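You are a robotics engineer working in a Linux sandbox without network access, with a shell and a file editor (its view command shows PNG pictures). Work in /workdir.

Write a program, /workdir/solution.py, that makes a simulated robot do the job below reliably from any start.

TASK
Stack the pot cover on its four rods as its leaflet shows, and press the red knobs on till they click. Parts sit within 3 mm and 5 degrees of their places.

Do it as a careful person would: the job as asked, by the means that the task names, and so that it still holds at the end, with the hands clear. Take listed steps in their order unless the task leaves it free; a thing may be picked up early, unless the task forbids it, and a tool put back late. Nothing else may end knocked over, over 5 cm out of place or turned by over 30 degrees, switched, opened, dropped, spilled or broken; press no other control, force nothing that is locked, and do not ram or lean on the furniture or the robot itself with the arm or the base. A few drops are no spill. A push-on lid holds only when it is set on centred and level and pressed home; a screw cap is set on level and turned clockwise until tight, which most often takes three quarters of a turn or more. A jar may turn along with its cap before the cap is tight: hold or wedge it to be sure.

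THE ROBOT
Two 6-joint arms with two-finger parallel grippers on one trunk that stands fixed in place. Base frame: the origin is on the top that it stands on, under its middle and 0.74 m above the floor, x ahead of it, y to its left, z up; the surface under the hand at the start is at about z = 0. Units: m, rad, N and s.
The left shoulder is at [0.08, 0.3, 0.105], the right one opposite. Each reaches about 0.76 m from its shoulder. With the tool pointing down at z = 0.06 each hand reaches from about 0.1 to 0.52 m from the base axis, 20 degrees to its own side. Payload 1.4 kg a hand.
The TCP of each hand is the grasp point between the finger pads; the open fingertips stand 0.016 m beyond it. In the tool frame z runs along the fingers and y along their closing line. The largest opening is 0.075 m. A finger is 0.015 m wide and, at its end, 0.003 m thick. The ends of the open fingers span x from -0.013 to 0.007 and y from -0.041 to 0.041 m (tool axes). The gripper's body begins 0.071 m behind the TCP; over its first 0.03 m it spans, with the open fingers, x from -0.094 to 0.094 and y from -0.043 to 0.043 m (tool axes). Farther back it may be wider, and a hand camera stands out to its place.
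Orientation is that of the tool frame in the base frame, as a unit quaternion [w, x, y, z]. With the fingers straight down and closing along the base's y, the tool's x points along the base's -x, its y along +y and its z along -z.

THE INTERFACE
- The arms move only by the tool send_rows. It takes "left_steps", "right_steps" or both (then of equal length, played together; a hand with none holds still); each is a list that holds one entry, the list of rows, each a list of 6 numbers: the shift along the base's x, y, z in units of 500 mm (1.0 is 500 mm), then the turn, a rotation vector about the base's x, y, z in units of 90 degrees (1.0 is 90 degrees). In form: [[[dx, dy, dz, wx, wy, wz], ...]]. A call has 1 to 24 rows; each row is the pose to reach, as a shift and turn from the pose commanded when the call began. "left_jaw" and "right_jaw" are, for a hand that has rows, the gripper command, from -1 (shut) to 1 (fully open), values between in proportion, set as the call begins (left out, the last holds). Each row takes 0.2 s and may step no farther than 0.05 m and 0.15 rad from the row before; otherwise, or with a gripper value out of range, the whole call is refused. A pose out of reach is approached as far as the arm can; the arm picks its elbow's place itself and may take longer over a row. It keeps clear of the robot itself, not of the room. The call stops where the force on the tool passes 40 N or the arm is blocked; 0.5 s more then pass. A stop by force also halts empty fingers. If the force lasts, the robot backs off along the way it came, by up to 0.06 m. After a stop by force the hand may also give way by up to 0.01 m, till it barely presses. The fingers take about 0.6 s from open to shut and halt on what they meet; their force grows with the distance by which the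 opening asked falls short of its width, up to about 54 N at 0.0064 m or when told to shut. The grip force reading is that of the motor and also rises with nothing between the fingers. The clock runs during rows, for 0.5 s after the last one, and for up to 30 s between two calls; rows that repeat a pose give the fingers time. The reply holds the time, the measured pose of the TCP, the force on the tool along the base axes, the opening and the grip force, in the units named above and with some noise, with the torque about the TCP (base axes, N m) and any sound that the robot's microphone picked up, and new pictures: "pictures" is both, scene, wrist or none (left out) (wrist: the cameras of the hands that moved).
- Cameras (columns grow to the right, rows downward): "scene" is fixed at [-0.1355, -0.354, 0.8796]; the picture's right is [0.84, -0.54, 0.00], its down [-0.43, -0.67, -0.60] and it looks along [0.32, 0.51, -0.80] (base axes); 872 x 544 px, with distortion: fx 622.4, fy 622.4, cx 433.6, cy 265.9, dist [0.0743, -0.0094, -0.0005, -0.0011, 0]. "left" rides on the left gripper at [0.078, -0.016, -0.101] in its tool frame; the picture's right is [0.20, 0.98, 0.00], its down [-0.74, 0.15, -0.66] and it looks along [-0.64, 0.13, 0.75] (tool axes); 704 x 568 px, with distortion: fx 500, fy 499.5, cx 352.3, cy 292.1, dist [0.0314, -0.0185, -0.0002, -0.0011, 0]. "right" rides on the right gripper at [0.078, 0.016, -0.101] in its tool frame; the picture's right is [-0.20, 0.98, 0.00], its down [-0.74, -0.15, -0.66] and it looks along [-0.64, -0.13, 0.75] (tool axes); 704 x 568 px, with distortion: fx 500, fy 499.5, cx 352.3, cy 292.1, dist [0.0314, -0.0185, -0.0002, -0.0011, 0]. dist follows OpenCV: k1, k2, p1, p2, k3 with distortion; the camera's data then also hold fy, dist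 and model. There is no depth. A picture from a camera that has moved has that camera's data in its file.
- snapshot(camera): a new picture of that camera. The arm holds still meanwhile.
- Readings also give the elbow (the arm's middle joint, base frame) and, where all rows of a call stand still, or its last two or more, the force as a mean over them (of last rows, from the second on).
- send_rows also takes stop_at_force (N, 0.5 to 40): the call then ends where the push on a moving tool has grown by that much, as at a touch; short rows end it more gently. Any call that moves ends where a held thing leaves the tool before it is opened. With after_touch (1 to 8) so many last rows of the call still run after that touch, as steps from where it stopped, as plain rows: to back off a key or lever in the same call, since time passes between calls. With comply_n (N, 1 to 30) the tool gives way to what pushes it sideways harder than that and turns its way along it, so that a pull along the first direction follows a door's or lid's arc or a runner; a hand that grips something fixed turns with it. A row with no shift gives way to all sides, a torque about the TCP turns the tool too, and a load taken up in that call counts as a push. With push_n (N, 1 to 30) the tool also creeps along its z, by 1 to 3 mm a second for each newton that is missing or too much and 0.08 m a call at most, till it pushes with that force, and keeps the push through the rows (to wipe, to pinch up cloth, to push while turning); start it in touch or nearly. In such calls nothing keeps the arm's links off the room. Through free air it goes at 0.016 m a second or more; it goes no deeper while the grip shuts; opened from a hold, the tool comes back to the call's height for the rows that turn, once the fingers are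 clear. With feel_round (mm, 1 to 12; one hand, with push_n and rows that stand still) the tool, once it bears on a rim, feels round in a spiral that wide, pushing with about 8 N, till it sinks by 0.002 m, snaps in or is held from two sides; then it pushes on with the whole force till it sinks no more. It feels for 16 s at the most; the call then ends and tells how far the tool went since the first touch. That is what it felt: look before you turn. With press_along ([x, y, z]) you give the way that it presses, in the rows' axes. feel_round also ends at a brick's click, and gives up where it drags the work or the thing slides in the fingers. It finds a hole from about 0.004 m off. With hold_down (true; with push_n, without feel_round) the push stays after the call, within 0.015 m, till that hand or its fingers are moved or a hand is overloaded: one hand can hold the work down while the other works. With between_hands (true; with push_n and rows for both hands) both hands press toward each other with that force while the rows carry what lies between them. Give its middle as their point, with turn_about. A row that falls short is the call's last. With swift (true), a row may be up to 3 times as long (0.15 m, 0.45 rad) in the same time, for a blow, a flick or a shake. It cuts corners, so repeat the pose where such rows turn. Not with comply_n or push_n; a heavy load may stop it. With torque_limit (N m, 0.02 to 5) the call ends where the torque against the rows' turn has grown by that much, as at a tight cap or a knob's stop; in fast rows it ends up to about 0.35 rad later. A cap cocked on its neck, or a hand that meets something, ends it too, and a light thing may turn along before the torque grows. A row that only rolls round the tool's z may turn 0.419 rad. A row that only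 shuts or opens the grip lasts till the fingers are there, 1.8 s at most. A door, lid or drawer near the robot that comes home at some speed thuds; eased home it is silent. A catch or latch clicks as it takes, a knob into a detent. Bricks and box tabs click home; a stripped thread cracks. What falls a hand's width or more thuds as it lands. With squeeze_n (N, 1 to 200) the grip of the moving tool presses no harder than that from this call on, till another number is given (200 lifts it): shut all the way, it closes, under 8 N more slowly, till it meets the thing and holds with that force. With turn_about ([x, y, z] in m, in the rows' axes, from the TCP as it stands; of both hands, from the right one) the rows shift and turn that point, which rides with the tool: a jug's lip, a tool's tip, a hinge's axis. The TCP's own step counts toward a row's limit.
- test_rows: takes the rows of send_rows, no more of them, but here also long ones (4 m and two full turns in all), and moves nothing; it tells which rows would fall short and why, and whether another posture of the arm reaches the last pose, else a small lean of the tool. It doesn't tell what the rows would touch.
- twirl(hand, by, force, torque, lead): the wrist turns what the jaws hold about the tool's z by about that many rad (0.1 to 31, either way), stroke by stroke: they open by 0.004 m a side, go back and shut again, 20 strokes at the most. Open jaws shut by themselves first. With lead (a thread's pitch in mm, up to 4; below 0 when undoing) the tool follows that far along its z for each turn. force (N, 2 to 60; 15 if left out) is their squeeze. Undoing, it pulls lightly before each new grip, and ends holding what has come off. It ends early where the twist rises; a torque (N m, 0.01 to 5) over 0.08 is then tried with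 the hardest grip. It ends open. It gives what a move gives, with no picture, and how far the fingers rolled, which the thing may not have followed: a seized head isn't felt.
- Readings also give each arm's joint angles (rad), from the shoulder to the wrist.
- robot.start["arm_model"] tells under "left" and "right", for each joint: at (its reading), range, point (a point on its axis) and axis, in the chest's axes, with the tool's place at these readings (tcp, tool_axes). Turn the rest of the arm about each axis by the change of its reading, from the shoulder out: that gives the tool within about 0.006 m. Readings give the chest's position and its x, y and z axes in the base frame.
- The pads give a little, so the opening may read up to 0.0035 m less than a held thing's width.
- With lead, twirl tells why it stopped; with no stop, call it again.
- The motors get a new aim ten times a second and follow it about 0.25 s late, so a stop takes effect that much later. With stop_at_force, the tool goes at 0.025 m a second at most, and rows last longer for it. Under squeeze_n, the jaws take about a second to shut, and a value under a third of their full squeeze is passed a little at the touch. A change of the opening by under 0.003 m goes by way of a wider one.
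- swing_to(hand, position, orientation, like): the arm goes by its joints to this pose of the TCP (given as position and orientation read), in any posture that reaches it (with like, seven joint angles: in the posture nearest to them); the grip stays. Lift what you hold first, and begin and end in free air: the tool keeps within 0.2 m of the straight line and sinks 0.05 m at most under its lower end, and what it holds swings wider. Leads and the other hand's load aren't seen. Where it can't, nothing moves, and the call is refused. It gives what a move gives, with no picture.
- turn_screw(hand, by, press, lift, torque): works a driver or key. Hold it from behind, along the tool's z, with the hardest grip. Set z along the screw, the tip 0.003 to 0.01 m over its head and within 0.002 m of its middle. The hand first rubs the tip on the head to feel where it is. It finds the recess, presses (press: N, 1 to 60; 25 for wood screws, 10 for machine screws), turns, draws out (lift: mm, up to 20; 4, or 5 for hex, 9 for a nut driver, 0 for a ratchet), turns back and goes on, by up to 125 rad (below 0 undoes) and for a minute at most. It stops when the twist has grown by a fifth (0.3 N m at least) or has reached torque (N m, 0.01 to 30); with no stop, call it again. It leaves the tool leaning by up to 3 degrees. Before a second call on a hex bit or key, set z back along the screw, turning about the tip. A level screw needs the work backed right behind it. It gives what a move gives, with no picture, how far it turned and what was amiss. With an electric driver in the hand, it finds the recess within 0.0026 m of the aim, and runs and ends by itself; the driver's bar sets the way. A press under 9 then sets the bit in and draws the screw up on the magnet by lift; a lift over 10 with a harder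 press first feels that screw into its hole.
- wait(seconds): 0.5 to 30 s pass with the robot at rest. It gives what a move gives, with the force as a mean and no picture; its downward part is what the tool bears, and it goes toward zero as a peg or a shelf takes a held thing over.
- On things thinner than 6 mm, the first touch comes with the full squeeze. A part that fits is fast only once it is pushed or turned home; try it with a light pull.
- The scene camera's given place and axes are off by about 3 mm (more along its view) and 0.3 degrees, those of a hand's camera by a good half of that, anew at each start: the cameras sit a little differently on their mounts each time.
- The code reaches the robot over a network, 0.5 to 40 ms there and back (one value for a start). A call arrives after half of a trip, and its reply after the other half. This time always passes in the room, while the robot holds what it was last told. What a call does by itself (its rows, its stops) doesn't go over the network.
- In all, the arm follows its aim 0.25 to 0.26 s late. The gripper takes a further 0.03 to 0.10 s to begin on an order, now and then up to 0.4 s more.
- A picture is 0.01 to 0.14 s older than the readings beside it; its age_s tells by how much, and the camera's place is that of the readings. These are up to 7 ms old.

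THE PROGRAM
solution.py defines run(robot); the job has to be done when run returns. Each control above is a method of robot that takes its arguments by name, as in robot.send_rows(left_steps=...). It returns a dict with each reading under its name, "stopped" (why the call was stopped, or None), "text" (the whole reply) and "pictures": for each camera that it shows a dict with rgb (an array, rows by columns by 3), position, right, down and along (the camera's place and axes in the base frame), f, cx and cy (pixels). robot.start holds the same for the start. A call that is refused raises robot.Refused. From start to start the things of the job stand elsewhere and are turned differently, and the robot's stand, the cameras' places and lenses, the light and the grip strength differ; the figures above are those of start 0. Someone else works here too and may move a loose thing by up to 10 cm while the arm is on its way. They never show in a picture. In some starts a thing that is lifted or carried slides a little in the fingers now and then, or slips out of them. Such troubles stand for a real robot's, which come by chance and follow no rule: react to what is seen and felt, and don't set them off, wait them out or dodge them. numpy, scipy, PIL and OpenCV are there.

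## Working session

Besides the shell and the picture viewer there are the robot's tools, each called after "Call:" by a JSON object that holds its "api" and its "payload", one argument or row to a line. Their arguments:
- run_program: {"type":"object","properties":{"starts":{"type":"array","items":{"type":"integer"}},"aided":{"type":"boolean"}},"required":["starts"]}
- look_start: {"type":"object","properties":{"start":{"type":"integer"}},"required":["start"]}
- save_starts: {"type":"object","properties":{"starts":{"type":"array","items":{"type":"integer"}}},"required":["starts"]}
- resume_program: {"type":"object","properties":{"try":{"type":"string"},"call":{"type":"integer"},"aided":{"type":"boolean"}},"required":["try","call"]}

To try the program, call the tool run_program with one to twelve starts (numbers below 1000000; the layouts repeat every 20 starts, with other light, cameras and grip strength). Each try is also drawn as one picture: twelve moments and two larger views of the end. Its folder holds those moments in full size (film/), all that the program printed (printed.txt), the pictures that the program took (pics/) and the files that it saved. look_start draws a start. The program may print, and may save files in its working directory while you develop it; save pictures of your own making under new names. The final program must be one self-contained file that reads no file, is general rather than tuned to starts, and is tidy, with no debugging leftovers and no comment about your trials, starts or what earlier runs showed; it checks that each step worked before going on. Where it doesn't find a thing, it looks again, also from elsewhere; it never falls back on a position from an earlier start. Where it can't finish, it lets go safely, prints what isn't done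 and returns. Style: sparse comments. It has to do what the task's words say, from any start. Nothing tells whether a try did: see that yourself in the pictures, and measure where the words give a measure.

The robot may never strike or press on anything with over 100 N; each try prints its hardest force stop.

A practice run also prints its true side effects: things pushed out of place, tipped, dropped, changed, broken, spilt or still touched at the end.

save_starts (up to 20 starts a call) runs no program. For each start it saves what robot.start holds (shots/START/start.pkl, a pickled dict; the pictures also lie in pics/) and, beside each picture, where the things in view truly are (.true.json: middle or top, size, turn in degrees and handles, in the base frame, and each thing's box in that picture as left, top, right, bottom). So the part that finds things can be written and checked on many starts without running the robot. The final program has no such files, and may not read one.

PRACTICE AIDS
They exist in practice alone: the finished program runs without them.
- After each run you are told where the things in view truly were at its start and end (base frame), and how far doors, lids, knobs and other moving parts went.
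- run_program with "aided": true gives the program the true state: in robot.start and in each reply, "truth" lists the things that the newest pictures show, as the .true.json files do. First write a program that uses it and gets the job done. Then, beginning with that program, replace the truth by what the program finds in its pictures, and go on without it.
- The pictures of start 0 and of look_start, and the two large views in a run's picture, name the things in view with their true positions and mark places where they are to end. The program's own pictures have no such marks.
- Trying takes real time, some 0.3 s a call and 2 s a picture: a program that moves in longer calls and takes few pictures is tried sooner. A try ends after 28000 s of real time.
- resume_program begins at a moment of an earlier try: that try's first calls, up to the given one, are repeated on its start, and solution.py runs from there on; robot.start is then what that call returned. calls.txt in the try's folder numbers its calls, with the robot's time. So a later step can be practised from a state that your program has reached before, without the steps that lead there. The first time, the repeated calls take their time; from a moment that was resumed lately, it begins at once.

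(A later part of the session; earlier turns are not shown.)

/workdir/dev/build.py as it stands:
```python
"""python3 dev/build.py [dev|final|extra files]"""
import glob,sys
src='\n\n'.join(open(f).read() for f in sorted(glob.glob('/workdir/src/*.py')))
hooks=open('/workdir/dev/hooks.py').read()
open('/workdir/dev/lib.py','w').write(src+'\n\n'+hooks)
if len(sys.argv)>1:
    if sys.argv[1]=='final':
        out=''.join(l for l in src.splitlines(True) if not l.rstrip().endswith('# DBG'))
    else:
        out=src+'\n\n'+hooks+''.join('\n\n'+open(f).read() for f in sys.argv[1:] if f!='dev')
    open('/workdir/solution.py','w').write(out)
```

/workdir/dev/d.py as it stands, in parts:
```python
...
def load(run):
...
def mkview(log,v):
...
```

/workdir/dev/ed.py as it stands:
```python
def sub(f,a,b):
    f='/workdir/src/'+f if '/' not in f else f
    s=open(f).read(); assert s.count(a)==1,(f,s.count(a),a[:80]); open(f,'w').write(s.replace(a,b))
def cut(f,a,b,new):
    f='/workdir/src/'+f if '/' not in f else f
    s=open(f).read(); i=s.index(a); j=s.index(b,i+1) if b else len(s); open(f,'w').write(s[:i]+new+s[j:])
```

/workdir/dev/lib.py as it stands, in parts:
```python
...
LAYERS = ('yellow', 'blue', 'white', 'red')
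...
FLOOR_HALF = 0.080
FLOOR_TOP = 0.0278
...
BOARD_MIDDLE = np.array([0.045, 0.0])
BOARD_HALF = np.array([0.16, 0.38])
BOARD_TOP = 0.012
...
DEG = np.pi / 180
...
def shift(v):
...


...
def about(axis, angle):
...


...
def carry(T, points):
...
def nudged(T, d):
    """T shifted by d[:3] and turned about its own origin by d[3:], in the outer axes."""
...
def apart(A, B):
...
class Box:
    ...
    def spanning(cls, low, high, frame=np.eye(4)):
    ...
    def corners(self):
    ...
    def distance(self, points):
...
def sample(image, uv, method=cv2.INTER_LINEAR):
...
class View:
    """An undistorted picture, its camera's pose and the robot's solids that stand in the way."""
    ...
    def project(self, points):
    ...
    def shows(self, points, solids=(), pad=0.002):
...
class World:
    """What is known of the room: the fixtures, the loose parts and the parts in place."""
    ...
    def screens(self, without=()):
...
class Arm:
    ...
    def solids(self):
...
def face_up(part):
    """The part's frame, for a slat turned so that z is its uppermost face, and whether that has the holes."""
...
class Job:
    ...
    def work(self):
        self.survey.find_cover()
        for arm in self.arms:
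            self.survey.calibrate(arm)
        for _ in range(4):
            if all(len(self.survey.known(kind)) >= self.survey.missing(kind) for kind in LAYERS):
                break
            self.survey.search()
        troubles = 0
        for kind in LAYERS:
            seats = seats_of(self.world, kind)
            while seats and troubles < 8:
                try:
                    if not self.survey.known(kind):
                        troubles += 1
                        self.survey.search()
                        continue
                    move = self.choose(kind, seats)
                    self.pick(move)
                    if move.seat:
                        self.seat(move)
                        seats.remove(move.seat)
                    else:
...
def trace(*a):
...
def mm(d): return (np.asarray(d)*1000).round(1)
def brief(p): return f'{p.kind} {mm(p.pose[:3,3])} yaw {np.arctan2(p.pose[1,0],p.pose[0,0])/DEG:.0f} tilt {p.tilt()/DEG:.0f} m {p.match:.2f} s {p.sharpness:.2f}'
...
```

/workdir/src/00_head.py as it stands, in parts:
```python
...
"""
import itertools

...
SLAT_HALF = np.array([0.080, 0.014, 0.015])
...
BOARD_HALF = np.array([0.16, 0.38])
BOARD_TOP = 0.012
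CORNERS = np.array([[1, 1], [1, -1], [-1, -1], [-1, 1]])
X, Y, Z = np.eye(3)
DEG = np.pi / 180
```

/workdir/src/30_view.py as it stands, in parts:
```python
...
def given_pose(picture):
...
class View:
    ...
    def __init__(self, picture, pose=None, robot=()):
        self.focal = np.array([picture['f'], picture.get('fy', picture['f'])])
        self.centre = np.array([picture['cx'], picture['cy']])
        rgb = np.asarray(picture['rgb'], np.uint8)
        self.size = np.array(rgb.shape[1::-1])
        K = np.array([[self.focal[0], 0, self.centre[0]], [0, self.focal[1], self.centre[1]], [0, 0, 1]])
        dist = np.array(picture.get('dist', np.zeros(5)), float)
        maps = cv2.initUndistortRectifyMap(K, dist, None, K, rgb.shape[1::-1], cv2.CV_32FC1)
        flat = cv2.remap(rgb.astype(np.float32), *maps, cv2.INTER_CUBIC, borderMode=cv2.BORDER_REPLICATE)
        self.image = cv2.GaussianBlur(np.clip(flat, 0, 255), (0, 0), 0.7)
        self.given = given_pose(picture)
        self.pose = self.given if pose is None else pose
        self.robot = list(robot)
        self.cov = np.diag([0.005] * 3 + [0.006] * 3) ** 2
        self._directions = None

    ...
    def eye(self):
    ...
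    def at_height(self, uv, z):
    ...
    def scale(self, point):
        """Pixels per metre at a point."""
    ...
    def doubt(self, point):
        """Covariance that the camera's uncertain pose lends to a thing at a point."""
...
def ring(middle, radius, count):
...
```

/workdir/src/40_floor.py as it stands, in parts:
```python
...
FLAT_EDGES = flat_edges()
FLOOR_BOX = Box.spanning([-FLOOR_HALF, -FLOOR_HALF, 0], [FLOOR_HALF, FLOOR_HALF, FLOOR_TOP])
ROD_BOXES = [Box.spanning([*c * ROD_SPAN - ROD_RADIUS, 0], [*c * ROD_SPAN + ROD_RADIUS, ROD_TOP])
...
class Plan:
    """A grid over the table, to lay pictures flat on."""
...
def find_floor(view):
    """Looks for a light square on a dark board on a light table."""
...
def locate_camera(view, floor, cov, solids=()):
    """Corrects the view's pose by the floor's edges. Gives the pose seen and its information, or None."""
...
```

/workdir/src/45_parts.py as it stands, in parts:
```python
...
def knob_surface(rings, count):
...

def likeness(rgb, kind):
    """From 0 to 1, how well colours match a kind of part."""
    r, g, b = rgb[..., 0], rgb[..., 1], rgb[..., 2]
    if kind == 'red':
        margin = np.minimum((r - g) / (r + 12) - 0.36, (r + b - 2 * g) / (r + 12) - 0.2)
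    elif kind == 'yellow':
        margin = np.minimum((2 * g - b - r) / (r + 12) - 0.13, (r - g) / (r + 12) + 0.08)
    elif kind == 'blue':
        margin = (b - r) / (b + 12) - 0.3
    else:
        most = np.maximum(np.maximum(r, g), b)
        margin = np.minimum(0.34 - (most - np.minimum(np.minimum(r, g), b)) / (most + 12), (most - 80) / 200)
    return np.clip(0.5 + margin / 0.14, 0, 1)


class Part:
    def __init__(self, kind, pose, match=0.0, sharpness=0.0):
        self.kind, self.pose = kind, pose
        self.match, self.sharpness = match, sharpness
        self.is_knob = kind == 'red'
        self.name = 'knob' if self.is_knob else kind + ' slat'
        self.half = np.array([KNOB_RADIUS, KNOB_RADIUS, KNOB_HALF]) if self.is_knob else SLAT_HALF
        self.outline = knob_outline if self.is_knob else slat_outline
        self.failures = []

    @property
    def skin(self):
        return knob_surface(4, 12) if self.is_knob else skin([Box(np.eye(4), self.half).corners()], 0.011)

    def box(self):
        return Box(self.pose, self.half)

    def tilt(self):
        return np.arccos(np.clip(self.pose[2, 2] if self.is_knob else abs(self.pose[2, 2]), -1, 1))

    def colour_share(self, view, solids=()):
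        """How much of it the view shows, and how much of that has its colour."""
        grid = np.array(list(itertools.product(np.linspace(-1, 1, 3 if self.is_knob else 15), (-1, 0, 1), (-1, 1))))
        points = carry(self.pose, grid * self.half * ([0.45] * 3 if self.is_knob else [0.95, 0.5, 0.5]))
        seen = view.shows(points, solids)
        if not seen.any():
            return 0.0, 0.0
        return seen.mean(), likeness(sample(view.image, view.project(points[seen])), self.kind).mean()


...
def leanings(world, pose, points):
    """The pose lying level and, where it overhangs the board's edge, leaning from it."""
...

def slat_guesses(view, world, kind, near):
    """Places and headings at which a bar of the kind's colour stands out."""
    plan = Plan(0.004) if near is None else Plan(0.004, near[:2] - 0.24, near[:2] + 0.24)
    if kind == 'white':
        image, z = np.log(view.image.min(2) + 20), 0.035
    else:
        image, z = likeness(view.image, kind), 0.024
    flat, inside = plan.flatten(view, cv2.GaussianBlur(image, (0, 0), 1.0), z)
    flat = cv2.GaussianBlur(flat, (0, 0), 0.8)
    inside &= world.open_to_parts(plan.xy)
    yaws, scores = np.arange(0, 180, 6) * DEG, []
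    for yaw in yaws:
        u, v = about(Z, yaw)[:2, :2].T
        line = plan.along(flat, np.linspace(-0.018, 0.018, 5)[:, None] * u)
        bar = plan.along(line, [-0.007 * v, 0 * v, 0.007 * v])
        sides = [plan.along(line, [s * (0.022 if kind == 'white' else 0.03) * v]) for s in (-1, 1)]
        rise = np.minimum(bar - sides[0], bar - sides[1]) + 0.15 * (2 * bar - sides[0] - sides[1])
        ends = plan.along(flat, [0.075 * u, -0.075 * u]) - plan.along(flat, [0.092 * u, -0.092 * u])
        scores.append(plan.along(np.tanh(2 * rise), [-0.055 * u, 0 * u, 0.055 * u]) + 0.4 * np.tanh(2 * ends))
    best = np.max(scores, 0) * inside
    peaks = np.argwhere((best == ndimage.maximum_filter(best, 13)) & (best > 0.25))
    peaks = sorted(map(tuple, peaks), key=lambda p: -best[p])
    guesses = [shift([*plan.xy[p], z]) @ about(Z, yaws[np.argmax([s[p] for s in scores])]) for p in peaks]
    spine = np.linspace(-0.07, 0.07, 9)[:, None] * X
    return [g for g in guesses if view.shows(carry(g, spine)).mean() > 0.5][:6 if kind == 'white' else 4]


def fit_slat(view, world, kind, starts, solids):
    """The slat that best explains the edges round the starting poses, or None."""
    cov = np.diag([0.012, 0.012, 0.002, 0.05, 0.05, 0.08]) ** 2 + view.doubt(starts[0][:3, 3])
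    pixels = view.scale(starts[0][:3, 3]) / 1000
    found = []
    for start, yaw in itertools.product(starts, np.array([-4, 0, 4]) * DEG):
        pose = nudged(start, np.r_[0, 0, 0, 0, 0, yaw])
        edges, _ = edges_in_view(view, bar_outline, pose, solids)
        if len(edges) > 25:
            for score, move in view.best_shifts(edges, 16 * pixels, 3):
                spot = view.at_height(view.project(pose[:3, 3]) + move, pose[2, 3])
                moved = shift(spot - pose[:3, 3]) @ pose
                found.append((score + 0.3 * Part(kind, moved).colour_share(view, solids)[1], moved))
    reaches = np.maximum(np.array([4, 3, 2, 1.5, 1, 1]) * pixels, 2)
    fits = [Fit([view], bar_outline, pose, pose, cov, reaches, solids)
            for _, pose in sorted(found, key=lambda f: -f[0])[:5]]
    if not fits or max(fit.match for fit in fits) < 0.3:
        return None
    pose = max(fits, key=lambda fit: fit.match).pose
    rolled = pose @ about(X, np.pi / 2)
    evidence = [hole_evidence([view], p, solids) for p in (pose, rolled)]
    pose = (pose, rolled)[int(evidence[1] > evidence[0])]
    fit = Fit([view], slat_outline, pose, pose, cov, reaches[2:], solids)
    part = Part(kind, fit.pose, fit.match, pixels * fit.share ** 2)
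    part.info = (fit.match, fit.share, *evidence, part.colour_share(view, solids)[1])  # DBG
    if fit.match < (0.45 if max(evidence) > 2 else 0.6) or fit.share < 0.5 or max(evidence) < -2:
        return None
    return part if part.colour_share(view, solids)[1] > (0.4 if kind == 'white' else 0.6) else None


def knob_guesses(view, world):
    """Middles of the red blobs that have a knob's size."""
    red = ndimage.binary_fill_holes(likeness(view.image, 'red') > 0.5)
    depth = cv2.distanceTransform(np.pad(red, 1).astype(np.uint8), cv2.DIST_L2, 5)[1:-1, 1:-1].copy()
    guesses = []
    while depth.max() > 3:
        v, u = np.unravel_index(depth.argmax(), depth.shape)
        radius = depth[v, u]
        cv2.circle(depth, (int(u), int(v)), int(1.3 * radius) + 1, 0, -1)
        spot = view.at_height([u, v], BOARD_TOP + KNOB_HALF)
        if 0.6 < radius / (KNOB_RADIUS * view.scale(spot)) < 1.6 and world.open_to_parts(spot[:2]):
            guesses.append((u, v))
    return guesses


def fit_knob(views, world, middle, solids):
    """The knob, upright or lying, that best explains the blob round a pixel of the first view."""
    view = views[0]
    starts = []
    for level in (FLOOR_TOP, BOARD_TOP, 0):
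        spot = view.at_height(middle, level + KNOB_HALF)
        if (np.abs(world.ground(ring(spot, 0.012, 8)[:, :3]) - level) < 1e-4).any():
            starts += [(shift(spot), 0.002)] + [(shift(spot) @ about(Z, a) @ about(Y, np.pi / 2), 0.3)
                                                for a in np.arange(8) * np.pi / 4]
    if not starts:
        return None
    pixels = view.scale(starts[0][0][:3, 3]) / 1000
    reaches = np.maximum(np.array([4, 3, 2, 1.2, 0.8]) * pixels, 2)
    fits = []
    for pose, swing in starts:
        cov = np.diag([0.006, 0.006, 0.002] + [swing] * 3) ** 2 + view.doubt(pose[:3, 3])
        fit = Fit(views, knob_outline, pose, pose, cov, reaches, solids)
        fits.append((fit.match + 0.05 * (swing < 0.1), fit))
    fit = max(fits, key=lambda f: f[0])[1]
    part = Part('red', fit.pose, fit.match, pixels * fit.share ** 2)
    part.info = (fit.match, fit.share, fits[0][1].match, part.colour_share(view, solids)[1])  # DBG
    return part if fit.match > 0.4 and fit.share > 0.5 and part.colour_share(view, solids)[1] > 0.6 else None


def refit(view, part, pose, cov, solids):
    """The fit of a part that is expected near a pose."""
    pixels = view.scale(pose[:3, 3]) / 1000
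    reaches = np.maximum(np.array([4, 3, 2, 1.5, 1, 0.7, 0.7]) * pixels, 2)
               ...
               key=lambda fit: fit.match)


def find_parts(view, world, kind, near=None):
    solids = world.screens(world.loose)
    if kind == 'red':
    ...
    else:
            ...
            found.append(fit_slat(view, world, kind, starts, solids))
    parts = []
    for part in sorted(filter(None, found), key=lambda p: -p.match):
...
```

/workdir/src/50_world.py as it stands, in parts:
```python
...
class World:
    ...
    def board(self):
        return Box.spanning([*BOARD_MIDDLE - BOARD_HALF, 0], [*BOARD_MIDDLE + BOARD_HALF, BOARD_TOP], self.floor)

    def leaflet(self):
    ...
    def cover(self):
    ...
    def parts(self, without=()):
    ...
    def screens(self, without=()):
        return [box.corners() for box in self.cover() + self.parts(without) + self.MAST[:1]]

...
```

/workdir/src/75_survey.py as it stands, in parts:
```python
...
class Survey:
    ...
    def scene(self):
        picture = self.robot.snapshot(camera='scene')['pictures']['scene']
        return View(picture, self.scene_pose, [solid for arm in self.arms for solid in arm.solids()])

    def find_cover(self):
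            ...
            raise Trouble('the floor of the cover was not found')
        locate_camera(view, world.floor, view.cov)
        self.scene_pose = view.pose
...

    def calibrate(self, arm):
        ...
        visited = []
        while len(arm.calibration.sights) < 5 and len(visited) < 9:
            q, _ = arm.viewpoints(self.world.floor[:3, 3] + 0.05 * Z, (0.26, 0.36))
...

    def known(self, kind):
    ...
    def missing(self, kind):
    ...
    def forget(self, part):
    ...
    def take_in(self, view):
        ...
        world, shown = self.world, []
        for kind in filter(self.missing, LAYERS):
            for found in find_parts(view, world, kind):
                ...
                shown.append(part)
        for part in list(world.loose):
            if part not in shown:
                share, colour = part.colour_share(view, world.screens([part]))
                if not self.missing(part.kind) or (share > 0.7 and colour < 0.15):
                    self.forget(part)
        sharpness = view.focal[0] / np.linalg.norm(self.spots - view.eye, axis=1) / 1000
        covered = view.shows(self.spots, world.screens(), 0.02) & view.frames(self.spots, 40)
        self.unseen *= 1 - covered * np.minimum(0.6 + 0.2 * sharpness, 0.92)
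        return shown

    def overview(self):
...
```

View /tmp/m.png

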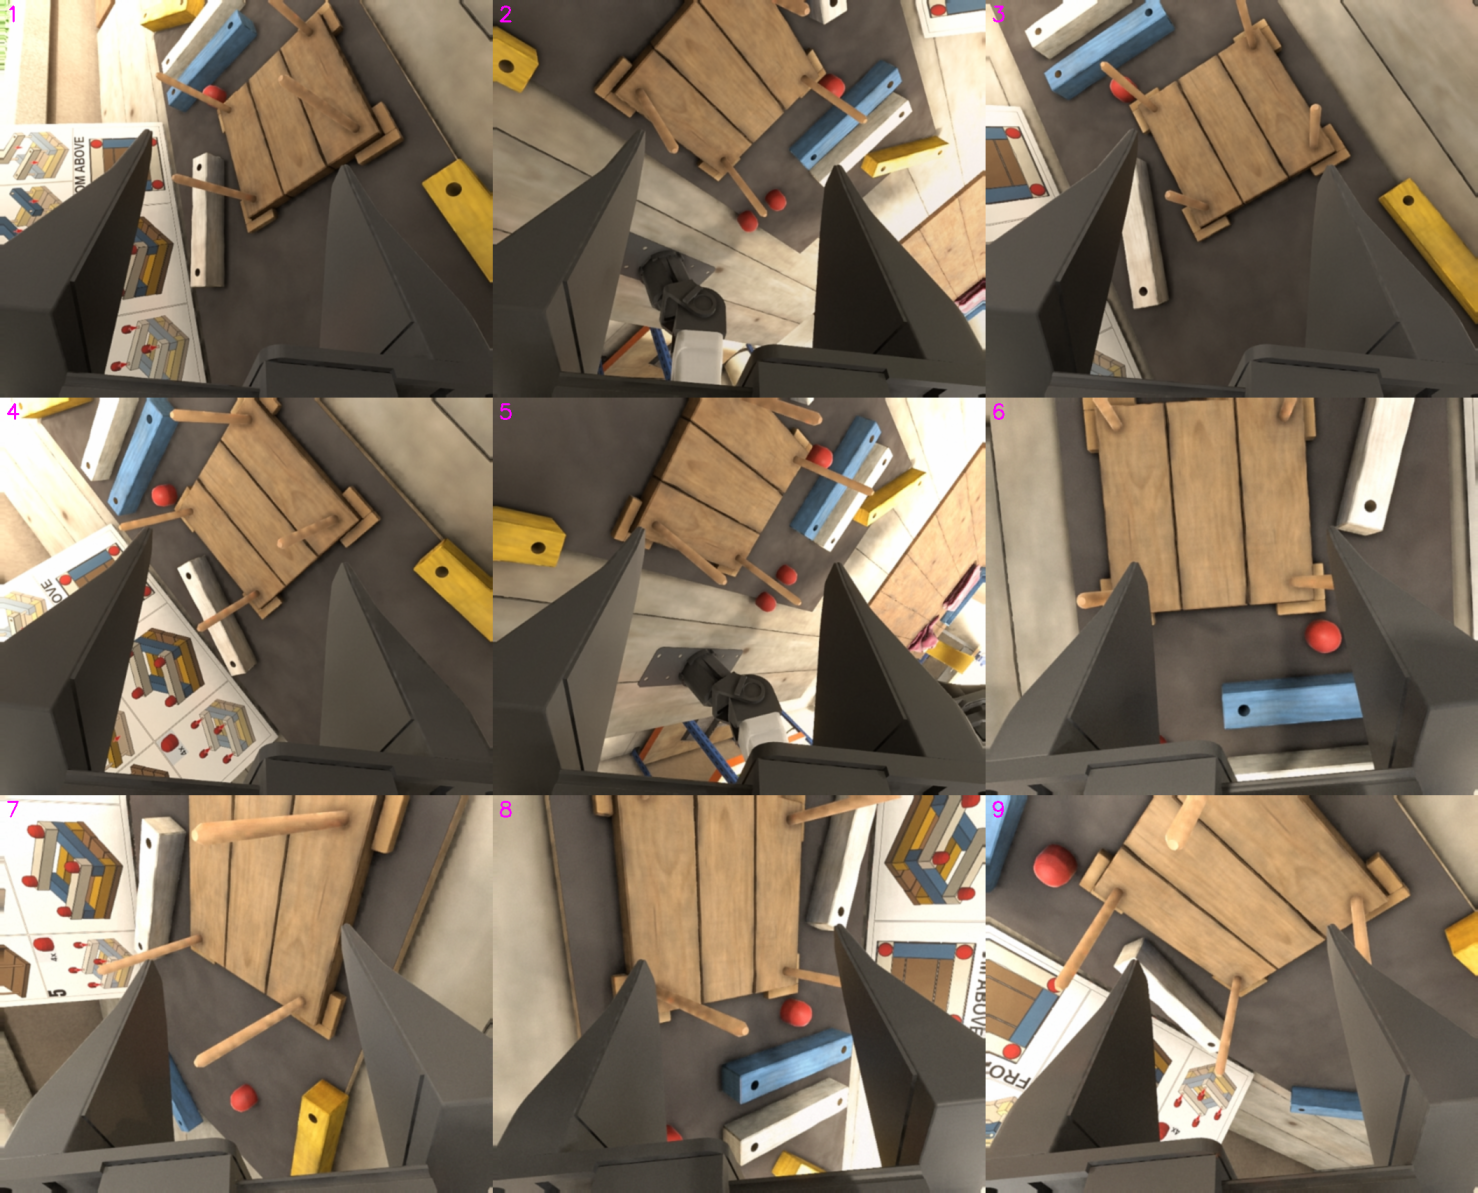

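View /tmp/m0.png

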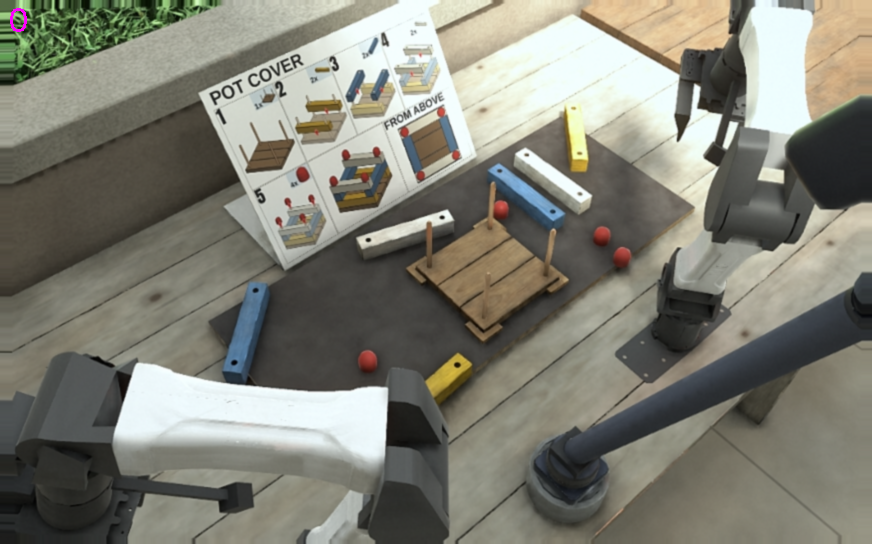

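```bash
cd /workdir && cat > /tmp/c.py <<'EOF'
import sys; sys.path.insert(0,'/workdir/dev')
from d import *
st,log,views=load('005')
rows={k:[] for k in LAYERS}
def collect(v,truth,off,tag):
    for t in truth:
        k='red' if t['name']=='post knob' else t['name'].split()[0]
        if k not in rows or t['tilt']: continue
        T=shift(np.array(t['centre'])+off)@about(Z,t['yaw']*DEG)
        pts=carry(T,np.linspace(-.3,.3,9)[:,None]*X*t['size'][0]+(0 if k=='red' else .015)*Z)
        s=v.shows(pts,pad=.01)
        if s.sum()>4: rows[k].append((*np.median(sample(v.image,v.project(pts[s])),0),tag))
for i,d in enumerate(views[1:]):
    v,W=mkview(log,d);tr=v.truth if isinstance(v.truth,list) else v.truth['things']
    collect(v,tr,W.floor[:3,3]-[.315,-.15,0],100+i)
class R: pass
for s in range(20):
    r=R();r.start=st=pickle.load(open(f'shots/{s}/start.pkl','rb'))
    tr=json.load(open(f'shots/{s}/pics/000_scene.true.json'))['things']
    W=World();A=[Arm(r,n,W) for n in('left','right')]
    v=View(st['pictures']['scene'],robot=A[0].solids()+A[1].solids());W.floor=F=find_floor(v)
    locate_camera(v,F,v.cov)
    collect(v,tr,np.r_[F[:2,3]-[t for t in tr if t['name']=='pot cover floor'][0]['centre'][:2],0],s)
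for k,a in rows.items():
    a=np.array(a);r,g,b=a.T[:3]
    f={'blue':(b-r)/(b+12),'white':(b-r)/(b+12),'yellow':(2*g-b-r)/(r+12),'red':(r-g)/(r+12)}[k]
    o=np.argsort(f);print(k,len(a));print(np.c_[a,f][np.r_[o[:7],o[-3:]]].round(2))
EOF
python3 /tmp/c.py
```

```text
yellow 24
[[248.14 240.85 195.54 101.     0.15]
 [254.79 254.76 205.15 104.     0.19]
 [215.76 159.97  57.18   9.     0.21]
 [254.75 254.66 199.09 100.     0.21]
 [126.05 101.52  42.49  11.     0.25]
 [156.78 123.72  47.96   0.     0.25]
 [218.41 175.23  67.58  18.     0.28]
 [232.39 199.47  75.93   3.     0.37]
 [226.26 200.74  81.49  10.     0.39]
 [242.1  212.97  82.55   3.     0.4 ]]
blue 25
[[153.91 185.18 209.99 104.     0.25]
 [ 98.71 115.75 137.09   9.     0.26]
 [145.35 173.98 200.74 101.     0.26]
 [144.58 176.09 201.02 100.     0.26]
 [161.59 198.15 227.58 103.     0.28]
 [149.23 185.16 212.14 102.     0.28]
 [156.29 195.6  227.83 107.     0.3 ]
 [ 65.14  92.22 120.97   4.     0.42]
 [ 89.11 124.77 165.5    2.     0.43]
 [ 95.75 136.27 183.81   2.     0.45]]
white 41
[[213.35 187.4  168.13   9.    -0.25]
 [228.97 211.28 185.52 100.    -0.22]
 [210.65 198.49 174.43   6.    -0.19]
 [252.57 237.33 211.56 103.    -0.18]
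 [207.42 198.88 177.59   6.    -0.16]
 [254.7  247.64 225.93 109.    -0.12]
 [240.38 228.73 216.38  18.    -0.11]
 [228.15 232.47 237.23   2.     0.04]
 [166.08 173.58 182.86  14.     0.09]
 [163.94 175.21 186.65  14.     0.11]]
red 66
[[189.14  99.2   71.82 102.     0.45]
 [134.65  58.11  54.31   4.     0.52]
 [140.7   59.16  60.98  14.     0.53]
 [194.3   83.88  75.24   8.     0.54]
 [103.03  41.45  44.23  14.     0.54]
 [187.7   79.62  73.75  15.     0.54]
 [150.24  62.15  60.15   2.     0.54]
 [148.24  50.4   40.91   6.     0.61]
 [163.58  55.3   43.11 104.     0.62]
 [162.68  54.55  42.06 101.     0.62]]
```

```bash
cd /workdir && cat > /tmp/c.py <<'EOF'
import sys; sys.path.insert(0,'/workdir/dev')
from d import *
st,log,views=load('005')
def collect(v,W,truth,off,tag):
    g=np.array(list(itertools.product(np.linspace(-.9,.9,15),np.linspace(-.9,.9,31))))
    out=[]
    for pts in (np.c_[BOARD_MIDDLE+g*BOARD_HALF,0*g[:,0]+BOARD_TOP],np.c_[g*.08,0*g[:,0]+FLOOR_TOP+.001]):
        pts=carry(W.floor,pts);s=v.shows(pts,W.screens(),.01)
        c=np.median(sample(v.image,v.project(pts[s])),0);out+=[c[1],c[0]/c[1],c[2]/c[1]]
    w=[]
    for t in truth:
        if t['name']!='white slat' or t['tilt']: continue
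        T=shift(np.array(t['centre'])+off)@about(Z,t['yaw']*DEG)
        pts=carry(T,np.linspace(-.3,.3,9)[:,None]*X*t['size'][0]+.015*Z)
        s=v.shows(pts,pad=.01)
        if s.sum()>4: w.append(np.median(sample(v.image,v.project(pts[s])),0))
    c=np.mean(w,0) if w else np.ones(3)
    print(tag,np.round(out+[c[1],c[0]/c[1],c[2]/c[1]],2))
for i,d in enumerate(views[1:]):
    v,W=mkview(log,d);tr=v.truth if isinstance(v.truth,list) else v.truth['things']
    collect(v,W,tr,W.floor[:3,3]-[.315,-.15,0],100+i)
class R: pass
for s in range(20):
    r=R();r.start=st=pickle.load(open(f'shots/{s}/start.pkl','rb'))
    tr=json.load(open(f'shots/{s}/pics/000_scene.true.json'))['things']
    W=World();A=[Arm(r,n,W) for n in('left','right')]
    v=View(st['pictures']['scene'],robot=A[0].solids()+A[1].solids());W.floor=F=find_floor(v)
    locate_camera(v,F,v.cov)
    collect(v,W,tr,np.r_[F[:2,3]-[t for t in tr if t['name']=='pot cover floor'][0]['centre'][:2],0],s)
print(type(v.truth) if hasattr(v,'truth') else '', log[-1][2]['truth'] if 0 else type(log[-1][2].get('truth')))
EOF
python3 /tmp/c.py
```

```text
100 [ 70.58   1.13   0.84 120.23   1.3    0.69 233.     1.04   0.94]
101 [ 77.4    1.14   0.87 124.49   1.29   0.68 243.13   1.03   0.98]
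102 [ 69.36   1.15   0.87 123.39   1.28   0.68   1.     1.     1.  ]
103 [ 73.73   1.15   0.86 135.24   1.29   0.69 246.1    1.03   0.95]
104 [ 82.65   1.12   0.88 133.79   1.29   0.69 254.48   1.     1.  ]
105 [ 77.66   1.12   0.87 145.41   1.26   0.7  249.77   1.02   0.93]
106 [ 88.13   1.12   0.9  160.31   1.25   0.71 254.18   1.     0.99]
107 [ 77.79   1.12   0.92 152.88   1.26   0.71 253.75   1.     0.95]
108 [ 94.31   1.12   0.9  164.79   1.26   0.71 254.57   1.     1.  ]
109 [ 68.18   1.14   0.89 139.6    1.26   0.7  250.58   1.02   0.94]
0 [ 71.54   1.13   0.89 110.81   1.27   0.74 244.45   1.04   0.96]
1 [ 46.26   1.09   0.94  85.18   1.26   0.74 196.11   1.02   0.94]
2 [ 67.03   1.01   1.01 117.96   1.17   0.81 212.56   0.98   1.01]
3 [ 81.73   1.04   0.91 145.07   1.17   0.72 253.33   0.99   0.96]
4 [ 65.36   0.99   0.96  94.69   1.18   0.77 238.02   0.97   0.97]
5 [ 64.87   1.1    0.96 114.81   1.25   0.76   1.     1.     1.  ]
6 [ 58.16   1.13   0.88 105.79   1.29   0.7  198.68   1.05   0.89]
7 [ 68.06   1.06   0.94  97.75   1.23   0.74 220.98   1.01   0.96]
8 [ 66.87   1.02   0.94 121.14   1.18   0.74 232.12   0.98   0.96]
9 [ 64.65   1.2    0.87 109.29   1.36   0.72 187.4    1.14   0.9 ]
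10 [ 80.73   1.02   0.96 160.13   1.15   0.77 254.6    0.98   1.  ]
11 [ 69.95   1.07   0.98  96.03   1.23   0.79 192.56   1.02   0.99]
12 [ 59.42   1.1    0.97 109.31   1.27   0.76 197.7    1.04   0.96]
13 [ 55.9    1.09   0.86 100.73   1.23   0.71 180.31   1.     0.91]
14 [ 52.27   0.96   1.09 106.71   1.11   0.85 174.39   0.95   1.06]
15 [ 62.22   1.04   0.99 125.5    1.16   0.78 231.62   0.99   1.02]
16 [ 64.51   1.07   0.91  99.09   1.24   0.71 224.86   1.01   0.93]
17 [ 61.54   1.03   1.   115.31   1.18   0.79 192.48   0.97   1.  ]
18 [ 71.64   1.07   0.93 130.63   1.22   0.74 228.73   1.05   0.95]
19 [ 73.8    1.06   0.96 133.43   1.19   0.76 242.51   1.01   0.96]
 <class 'list'>
```

```bash
cd /workdir && cat > /tmp/e.py <<'EOF'
import sys; sys.path.insert(0,'/workdir/dev')
from ed import *
f='45_parts.py'
cut(f,"def likeness(","class Part:",'''def balance(view, world):
    """Takes out of the view's colours the cast that the grey board shows."""
    grid = np.array(list(itertools.product(np.linspace(-0.95, 0.95, 20), np.linspace(-0.97, 0.97, 45))))
    points = carry(world.floor, np.c_[BOARD_MIDDLE + grid * BOARD_HALF, np.full(len(grid), BOARD_TOP)])
    points = points[view.shows(points, world.screens(), 0.008)]
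    if len(points) > 20:
        grey = np.median(sample(view.image, view.project(points)), 0) + 1
        gain = np.clip(BOARD_TINT * grey[1] / grey, 0.82, 1.2)
        unclipped = np.clip((254 - view.image) / 15, 0, 1)
        view.colours = np.minimum(view.image * (1 + (gain - 1) * unclipped), 255).astype(np.float32)


def likeness(rgb, kind):
    """From 0 to 1, how well colours match a kind of part."""
    r, g, b = rgb[..., 0], rgb[..., 1], rgb[..., 2]
    if kind == 'red':
        margin = np.minimum((r - g) / (r + 12) - 0.33, (r + b - 2 * g) / (r + 12) - 0.2)
    elif kind == 'yellow':
        margin = np.minimum((2 * g - b - r) / (r + 12) - 0.11, (r - g) / (r + 12) + 0.08)
    elif kind == 'blue':
        margin = (b - r) / (b + 12) - 0.22
    else:
        most = np.maximum(np.maximum(r, g), b)
        margin = np.minimum(0.18 - (most - np.minimum(np.minimum(r, g), b)) / (most + 12), (most - 70) / 200)
    return np.clip(0.5 + margin / 0.14, 0, 1)


''')
sub(f,"likeness(sample(view.image, view.project(points[seen]))","likeness(sample(view.colours, view.project(points[seen]))")
sub(f,"likeness(view.image, kind), 0.024","likeness(view.colours, kind), 0.024")
sub(f,"likeness(view.image, 'red')","likeness(view.colours, 'red')")
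sub(f,"        return knob_surface(4, 12) if self.is_knob else skin([Box(np.eye(4), self.half).corners()], 0.011)",
"        return part_skin(self.is_knob)")
sub(f,"class Part:",'''@functools.cache
def part_skin(is_knob):
    return knob_surface(4, 12) if is_knob else skin([Box(np.eye(4), SLAT_HALF).corners()], 0.011)


class Part:''')
sub('00_head.py',"import itertools","import functools\nimport itertools")
sub('00_head.py',"BOARD_TOP = 0.012\n","BOARD_TOP = 0.012\nBOARD_TINT = np.array([1.06, 1.0, 0.98])\n")
sub('30_view.py',"        self.given = given_pose(picture)","        self.colours = self.image\n        self.given = given_pose(picture)")
cut(f,"def slat_guesses(","    if kind == 'white':\n        image",'''def unrest(world, poses, points):
    """How far poses are from lying on the ground: sunk into it, or with no support on one side."""
    points = carry(poses, points)
    height = np.minimum.reduce([points[..., 2], world.board().distance(points), world.cover()[0].distance(points)])
    sides = (points[0] - poses[0, :3, 3]) @ ring([0, 0, 0], 1, 8)[:, :3].T > -0.004
    support = np.where(sides, height[..., None], np.inf).min(1).max(1)
    return np.maximum(support, 0) + np.maximum(-height.min(1), 0)


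def grounded(view, world, part):
    """Slides the part along the line of sight to where it rests. False if it then does not."""
    ray = part.pose[:3, 3] - view.eye
    blur = 0.002 + np.sqrt(view.doubt(part.pose[:3, 3])[2, 2])
    steps = np.linspace(-3, 3, 31)
    poses = shift(steps[:, None] * ray * (0.004 + 0.02 * np.linalg.norm(ray))) @ part.pose
    cost = steps ** 2 + (unrest(world, poses, part.skin) / blur) ** 2
    if cost.min() > 12:
        return False
    part.pose = poses[cost.argmin()]
    frame = face_up(part)[0]
    if frame[2, 2] > np.cos(3.5 * DEG):
        part.pose = nudged(part.pose, np.r_[0, 0, 0, np.cross(frame[:3, 2], Z)])
    poses = shift(np.linspace(-0.005, 0.005, 21)[:, None] * Z) @ part.pose
    part.pose = poses[(unrest(world, poses, part.skin) - 0.1 * poses[:, 2, 3]).argmin()]
    return True


def slat_guesses(view, world, kind):
    """Places and headings at which a bar of the kind's colour stands out."""
    plan = Plan(0.004)
''')
sub(f,"    return [g for g in guesses if view.shows(carry(g, spine)).mean() > 0.5]","    leaflet = [world.leaflet().corners()]\n    return [g for g in guesses if view.shows(carry(g, spine), leaflet).mean() > 0.5]")
cut(f,"    part = Part(kind, fit.pose, fit.match, pixels * fit.share ** 2)","def knob_guesses",'''    colours = [Part(name, fit.pose).colour_share(view, solids)[1] for name in LAYERS[:3]]
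    part = Part(LAYERS[np.argmax(np.multiply(colours, [1.5, 1.5, 1]))], fit.pose, fit.match, sharpness(view, fit))
    rests = grounded(view, world, part)
    part.info = (fit.match, fit.share, *evidence, max(colours), rests)  # DBG
    needed = 0.45 + 0.17 * (max(evidence) < 2) + 0.22 * (not rests)
    return part if fit.match > needed and fit.share > 0.5 and max(evidence) > -2 and max(colours) > 0.45 else None


''')
sub(f,"def fit_slat(",'''def sharpness(view, fit):
    """About the inverse of the fit's error in millimetres."""
    middle = fit.pose[:3, 3]
    return fit.share ** 2 / (1000 / view.scale(middle) + 100 * np.sqrt(np.trace(view.doubt(middle)[:3, :3])))


def fit_slat(''')
cut(f,"    part = Part('red', fit.pose, fit.match, pixels","def refit",'''    part = Part('red', fit.pose, fit.match, sharpness(view, fit))
    rests = grounded(view, world, part)
    colour = part.colour_share(view, solids)[1]
    part.info = (fit.match, fit.share, fits[0][1].match, colour, rests)  # DBG
    return part if fit.match > (0.45 if rests else 0.7) and fit.share > 0.5 and colour > 0.6 else None


''')
cut(f,"def find_parts(","    parts = []",'''def find_parts(view, world, kinds=LAYERS):
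    balance(view, world)
    solids = world.screens(world.loose)
    found = [fit_knob([view], world, guess, solids) for guess in knob_guesses(view, world)]
    for kind in set(kinds) - {'red'}:
        for guess in slat_guesses(view, world, kind):
            middle = view.project(guess[:3, 3] - (0.012 if kind == 'white' else 0) * Z)
            starts = [shift(view.at_height(middle, pose[2, 3]) - pose[:3, 3]) @ pose
                      for pose in leanings(world, guess, part_skin(False))]
            found.append(fit_slat(view, world, kind, starts, solids))
''')
sub('50_world.py',"self.parts(without) + self.MAST[:1]]","self.parts(without) + self.MAST[:1] + [self.leaflet()]]")
cut('75_survey.py',"        for kind in filter(self.missing, LAYERS):","        for part in list(world.loose):",'''        for found in find_parts(view, world, filter(self.missing, LAYERS)):
            same = [part for part in self.known(found.kind) if part not in shown
                    and part.box().distance(found.pose[:3, 3]) < 0.008 / min(part.sharpness, found.sharpness, 1)]
            part = min(same, key=lambda p: apart(p.pose, found.pose), default=None)
            trace('    found', brief(found), 'new' if part is None else mm(found.pose[:3, 3] - part.pose[:3, 3]))  # DBG
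            if part is None:
                if any(other.kind == found.kind and apart(other.pose, found.pose) < 0.01
                       and found.sharpness < 1.5 * other.sharpness for other in self.refuted):
                    continue
                part = found
                world.loose.append(part)
            elif found.sharpness > 0.7 * part.sharpness:
                part.pose, part.match, part.sharpness = found.pose, found.match, found.sharpness
            shown.append(part)
''')
EOF
python3 /tmp/e.py && python3 dev/build.py dev && cat > dev/tdet.py <<'EOF'
"""Detection on recorded views against the truth."""
from d import *
import time
def true_parts(truth,W,off):
    out=[]
    for t in truth:
        k='red' if t['name']=='post knob' else t['name'].split()[0]
        if k not in LAYERS: continue
        T=shift(np.array(t['centre'])+off)@about(Z,t['yaw']*DEG)
        p=Part(k,T);p.t=t['tilt'];out.append(p)
    return out
def judge(v,W,tp,tag,skip=None):
    t0=time.time();parts=find_parts(v,W);dt=time.time()-t0
    out=[];used=set();n=[0,0,0,0]
    for p in parts:
        d,i=min([(apart(p.pose,t.pose),i) for i,t in enumerate(tp) if t.kind==p.kind]+[(9,0)])
        if d>0.03: out.append(f'FALSE {brief(p)} {np.round(p.info,2)}');n[1]+=1;continue
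        used.add(i);n[0]+=1
        if d>0.004/min(p.sharpness,1) or (abs(p.tilt()/DEG-tp[i].t)>8 and (p.sharpness>1.2 or not p.is_knob)): out.append(f"OFF {brief(p)} d={mm(p.pose[:3,3]-tp[i].pose[:3,3])} true tilt {tp[i].t} {np.round(p.info,2)}");n[2]+=1
    for i,t in enumerate(tp):
        if i in used or t.pose[2,3]>.04: continue
        sh=v.shows(carry(t.pose,t.skin),W.screens(W.loose)+[o.box().corners() for o in tp if o is not t]).mean()
        if sh>.85: out.append(f'MISS {t.kind} {mm(t.pose[:3,3])} tilt {t.t} share {sh:.2f} px {v.scale(t.pose[:3,3])/1000:.1f}');n[3]+=1
    for o in out: print(tag,o)
    return np.r_[n,dt],parts
def floor_off(st,log,W):
    for r in [st]+[l[2] for l in log]:
        for t in r.get('truth') or []:
            if t['name']=='pot cover floor': return np.r_[W.floor[:2,3]-t['centre'][:2],0]
class R: pass
def scene(s):
    r=R();r.start=st=pickle.load(open(f'/workdir/shots/{s}/start.pkl','rb'))
    tr=json.load(open(f'/workdir/shots/{s}/pics/000_scene.true.json'))['things']
    W=World();A=[Arm(r,n,W) for n in('left','right')]
    v=View(st['pictures']['scene'],robot=A[0].solids()+A[1].solids());W.floor=F=find_floor(v)
    locate_camera(v,F,v.cov);v.cov=v.cov/10
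    return v,W,true_parts(tr,W,floor_off({'truth':tr},[],W))
if __name__=='__main__':
  for run in sys.argv[1:]:
    tot=0
    if run=='shots':
        for s in range(20): tot=tot+judge(*scene(s),s)[0]
    else:
        st,log,views=load(run)
        for i,d in enumerate(views):
            v,W=mkview(log,d)
            if d['held'] or not v.truth: continue
            tot=tot+judge(v,W,true_parts(v.truth,W,floor_off(st,log,W)),f'{run}/{i}')[0]
    print(run,'found,false,off,miss,time',tot)
EOF
python3 dev/tdet.py 005 shots
```

```text
005/0 FALSE white [533.7 -61.6  26.2] yaw 156 tilt 9 m 0.49 s 0.12 [0.49 0.6  3.77 0.   0.77 1.  ]
005/2 OFF red [ 208.4 -354.9   13.5] yaw -0 tilt 0 m 0.80 s 0.84 d=[ -2.7 -15.6 -12.5] true tilt 0 [0.8  1.   0.78 1.   1.  ]
005/2 FALSE yellow [ 365.4 -503.    26.8] yaw 45 tilt 0 m 0.46 s 0.22 [ 0.46  0.54  2.55 -5.65  0.54  1.  ]
005/3 OFF yellow [207.3  66.4  15.8] yaw 96 tilt 0 m 0.79 s 0.51 d=[ -3.8  -1.3 -11.2] true tilt 0 [ 0.79  0.62 10.   -2.82  1.    1.  ]
005/4 FALSE white [ 492.9 -122.5   34.1] yaw 89 tilt 39 m 0.69 s 0.79 [  0.69   0.92   0.   -19.     0.92   1.  ]
005/4 FALSE white [491.2 -17.9  33.7] yaw 92 tilt 39 m 0.67 s 0.82 [  0.67   0.93   0.   -19.73   0.67   1.  ]
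005/5 OFF red [ 207.3 -360.3   13.3] yaw -0 tilt 0 m 0.84 s 0.82 d=[ -3.8 -21.  -12.7] true tilt 0 [0.84 1.   0.72 1.   1.  ]
005/5 OFF red [ 264.1 -339.8   25. ] yaw -22 tilt 90 m 0.75 s 0.87 d=[ 2.1  8.5 -1. ] true tilt 0 [0.75 1.   0.43 1.   1.  ]
005/5 MISS blue [ 405.1 -311.3   27. ] tilt 0 share 0.89 px 1.1
005/10 FALSE yellow [ 380.6 -505.9   26.8] yaw 59 tilt 0 m 0.46 s 0.28 [ 0.46  0.55  2.12 -7.47  0.51  1.  ]
005 found,false,off,miss,time [41.     5.     4.     1.    14.538]
0 OFF red [204.5 100.9  13.6] yaw 0 tilt 0 m 0.86 s 0.49 d=[  4.6   7.2 -12.4] true tilt 0 [0.86 1.   0.83 1.   1.  ]
1 OFF red [ 207.6 -333.6   13.7] yaw 0 tilt 0 m 0.81 s 0.50 d=[  4.4  -9.4 -12.3] true tilt 0 [0.81 1.   0.8  1.   1.  ]
2 MISS white [395.9 313.   27. ] tilt 0 share 0.87 px 0.6
6 OFF red [ 214.3 -220.4   13.7] yaw -0 tilt 0 m 0.84 s 0.48 d=[  4.   -9.4 -12.3] true tilt 0 [0.84 1.   0.82 1.   1.  ]
6 OFF red [213.6 -67.2  13.6] yaw -0 tilt 0 m 0.84 s 0.52 d=[  3.3  -7.2 -12.4] true tilt 0 [0.84 1.   0.83 1.   1.  ]
9 MISS blue [ 468.5 -280.    27. ] tilt 0 share 0.85 px 0.6
10 OFF red [206.3 -70.5  13.5] yaw -0 tilt 0 m 0.86 s 0.54 d=[  5.8  -1.  -12.5] true tilt 0 [0.86 1.   0.82 1.   1.  ]
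11 OFF yellow [ 211.4 -161.1   15.9] yaw 157 tilt 0 m 0.76 s 0.42 d=[  3.6  -3.6 -11.1] true tilt 0 [0.76 1.   8.95 0.   1.   1.  ]
11 OFF yellow [430.5 224.6  25.8] yaw 13 tilt 90 m 0.64 s 0.23 d=[10.7  2.  -1.2] true tilt 0 [ 0.64  0.75 -4.4   0.    1.    1.  ]
14 OFF yellow [180.7 101.7  15.3] yaw 93 tilt 0 m 0.63 s 0.54 d=[-7.  -2.  -4.7] true tilt 26 [ 0.63  1.   12.05 -1.3   1.    1.  ]
15 MISS white [340.2 -11.6  27. ] tilt 0 share 1.00 px 0.5
16 OFF white [ 425.3 -378.7   16.2] yaw 26 tilt 0 m 0.88 s 0.53 d=[  3.3   4.7 -10.8] true tilt 0 [ 0.88  1.   11.54  0.    0.98  1.  ]
16 MISS yellow [ 383.  -255.4   27. ] tilt 0 share 0.86 px 0.6
16 MISS blue [381.  329.6  27. ] tilt 0 share 0.98 px 0.5
shots found,false,off,miss,time [141.       0.       9.       5.      29.9616]
```

```bash
cd /workdir && cat > /tmp/e.py <<'EOF'
import sys; sys.path.insert(0,'/workdir/dev')
from ed import *
f='45_parts.py'
sub('50_world.py',"[*BOARD_MIDDLE - BOARD_HALF, 0]","[*BOARD_MIDDLE - BOARD_HALF, -0.1]")
sub('40_floor.py',"Box.spanning([-FLOOR_HALF, -FLOOR_HALF, 0]","Box.spanning([-FLOOR_HALF, -FLOOR_HALF, -0.05]")
sub(f,"    needed = 0.45 + 0.17 * (max(evidence) < 2) + 0.22 * (not rests)\n",
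"    odd = not rests or face_up(part)[0][2, 2] < np.cos(32 * DEG)\n    needed = 0.45 + 0.2 * (1 - fit.share) + 0.17 * (max(evidence) < 2) + 0.22 * odd\n")
sub('75_survey.py',"        return View(picture, self.scene_pose, [solid for arm in self.arms for solid in arm.solids()])\n",
"""        view = View(picture, self.scene_pose, [solid for arm in self.arms for solid in arm.solids()])
        view.cov = view.cov / 10
        return view
""")
sub('75_survey.py',"locate_camera(view, world.floor, view.cov)","locate_camera(view, world.floor, 10 * view.cov)")
sub('75_survey.py',"        sharpness = view.focal[0] / np.linalg.norm(self.spots - view.eye, axis=1) / 1000\n","""        for kind in LAYERS:
            ranked = sorted(self.known(kind), key=lambda p: -p.match - 0.1 * min(p.sharpness, 2) - 0.1 * (p in shown))
            for part in ranked[self.missing(kind):]:
                self.forget(part)
        pixels = view.focal[0] / np.linalg.norm(self.spots - view.eye, axis=1) / 1000
""")
sub('75_survey.py',"0.6 + 0.2 * sharpness","0.6 + 0.2 * pixels")
sub('75_survey.py',"if not self.missing(part.kind) or (share > 0.7 and colour < 0.15):","if share > 0.7 and colour < 0.15:")
sub('75_survey.py',"        return shown\n","        return [part for part in shown if part in world.loose]\n")
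sub('75_survey.py',"len(arm.calibration.sights) < 5","len(arm.calibration.sights) < 4")
EOF
python3 /tmp/e.py && python3 dev/build.py dev && python3 dev/tdet.py 005 shots
```

```text
005/5 OFF red [ 210.9 -344.6   25.4] yaw -0 tilt 0 m 0.84 s 0.82 d=[-0.2 -5.3 -0.6] true tilt 0 [0.84 1.   0.72 1.   1.  ]
005/5 OFF red [ 264.1 -339.8   25. ] yaw -22 tilt 90 m 0.75 s 0.87 d=[ 2.1  8.5 -1. ] true tilt 0 [0.75 1.   0.43 1.   1.  ]
005/5 MISS blue [ 405.1 -311.3   27. ] tilt 0 share 0.89 px 1.1
005 found,false,off,miss,time [40.      0.      2.      1.     13.5014]
2 MISS white [395.9 313.   27. ] tilt 0 share 0.87 px 0.6
9 MISS blue [ 468.5 -280.    27. ] tilt 0 share 0.85 px 0.6
14 OFF yellow [180.7 101.7  15.3] yaw 93 tilt 0 m 0.63 s 0.54 d=[-7.  -2.  -4.7] true tilt 26 [ 0.63  1.   12.05 -1.3   1.    1.  ]
15 MISS white [340.2 -11.6  27. ] tilt 0 share 1.00 px 0.5
16 MISS yellow [ 383.  -255.4   27. ] tilt 0 share 0.86 px 0.6
16 MISS blue [381.  329.6  27. ] tilt 0 share 0.98 px 0.5
shots found,false,off,miss,time [139.      0.      1.      5.     28.156]
```

Call:
{"api": "run_program", "payload": {
  "starts": [8],
  "aided": true
}}

```text
start 8: the program did not end by itself; ended at 17280 s after 12764 calls; force stops 0; side effects: none; picture: runs/006_start8/film.png
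truly, at the start (base frame, m): yellow slat middle [0.201, 0.069, 0.027], turned -84.0 degrees; yellow slat middle [0.449, -0.493, 0.027], turned 138.0 degrees; blue slat middle [0.455, 0.197, 0.027], turned -44.0 degrees; blue slat middle [0.395, -0.31, 0.027], turned 0.0 degrees; white slat middle [0.456, -0.1, 0.027], turned -107.0 degrees; white slat middle [0.395, -0.375, 0.027], turned 0.0 degrees; post knob middle [0.303, 0.091, 0.026], turned 10.0 degrees; post knob middle [0.402, -0.261, 0.026], turned -157.0 degrees; post knob middle [0.201, -0.338, 0.026], turned -133.0 degrees; post knob middle [0.252, -0.347, 0.026], turned 104.0 degrees; slat board middle [0.36, -0.15, 0.01], turned -90.0 degrees; pot cover floor middle [0.315, -0.15, 0.071], turned -90.0 degrees; pot cover leaflet middle [0.636, -0.123, 0.133], turned -89.0 degrees
truly, at the end (base frame, m): yellow slat middle [0.25, -0.15, 0.043], turned -90.0 degrees; yellow slat middle [0.269, 0.006, 0.027], turned 165.0 degrees; blue slat middle [0.456, 0.196, 0.027], turned -44.0 degrees; blue slat middle [0.395, -0.311, 0.027], turned 0.0 degrees; white slat middle [0.456, -0.101, 0.027], turned -107.0 degrees; white slat middle [0.395, -0.376, 0.027], turned 0.0 degrees; post knob middle [0.303, 0.09, 0.026], turned 10.0 degrees; post knob middle [0.402, -0.262, 0.026], turned -157.0 degrees; post knob middle [0.201, -0.339, 0.026], turned -133.0 degrees; post knob middle [0.252, -0.348, 0.026], turned 104.0 degrees; pot cover floor middle [0.315, -0.15, 0.071], turned -90.0 degrees; slat board middle [0.36, -0.151, 0.01], turned -90.0 degrees; pot cover leaflet middle [0.636, -0.123, 0.133], turned -89.0 degrees
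```

```bash
cd /workdir; grep -v "    found" runs/006_start8/trace.txt | cut -c1-250 | head -120
```

```text
grep: runs/006_start8/trace.txt: No such file or directory
```

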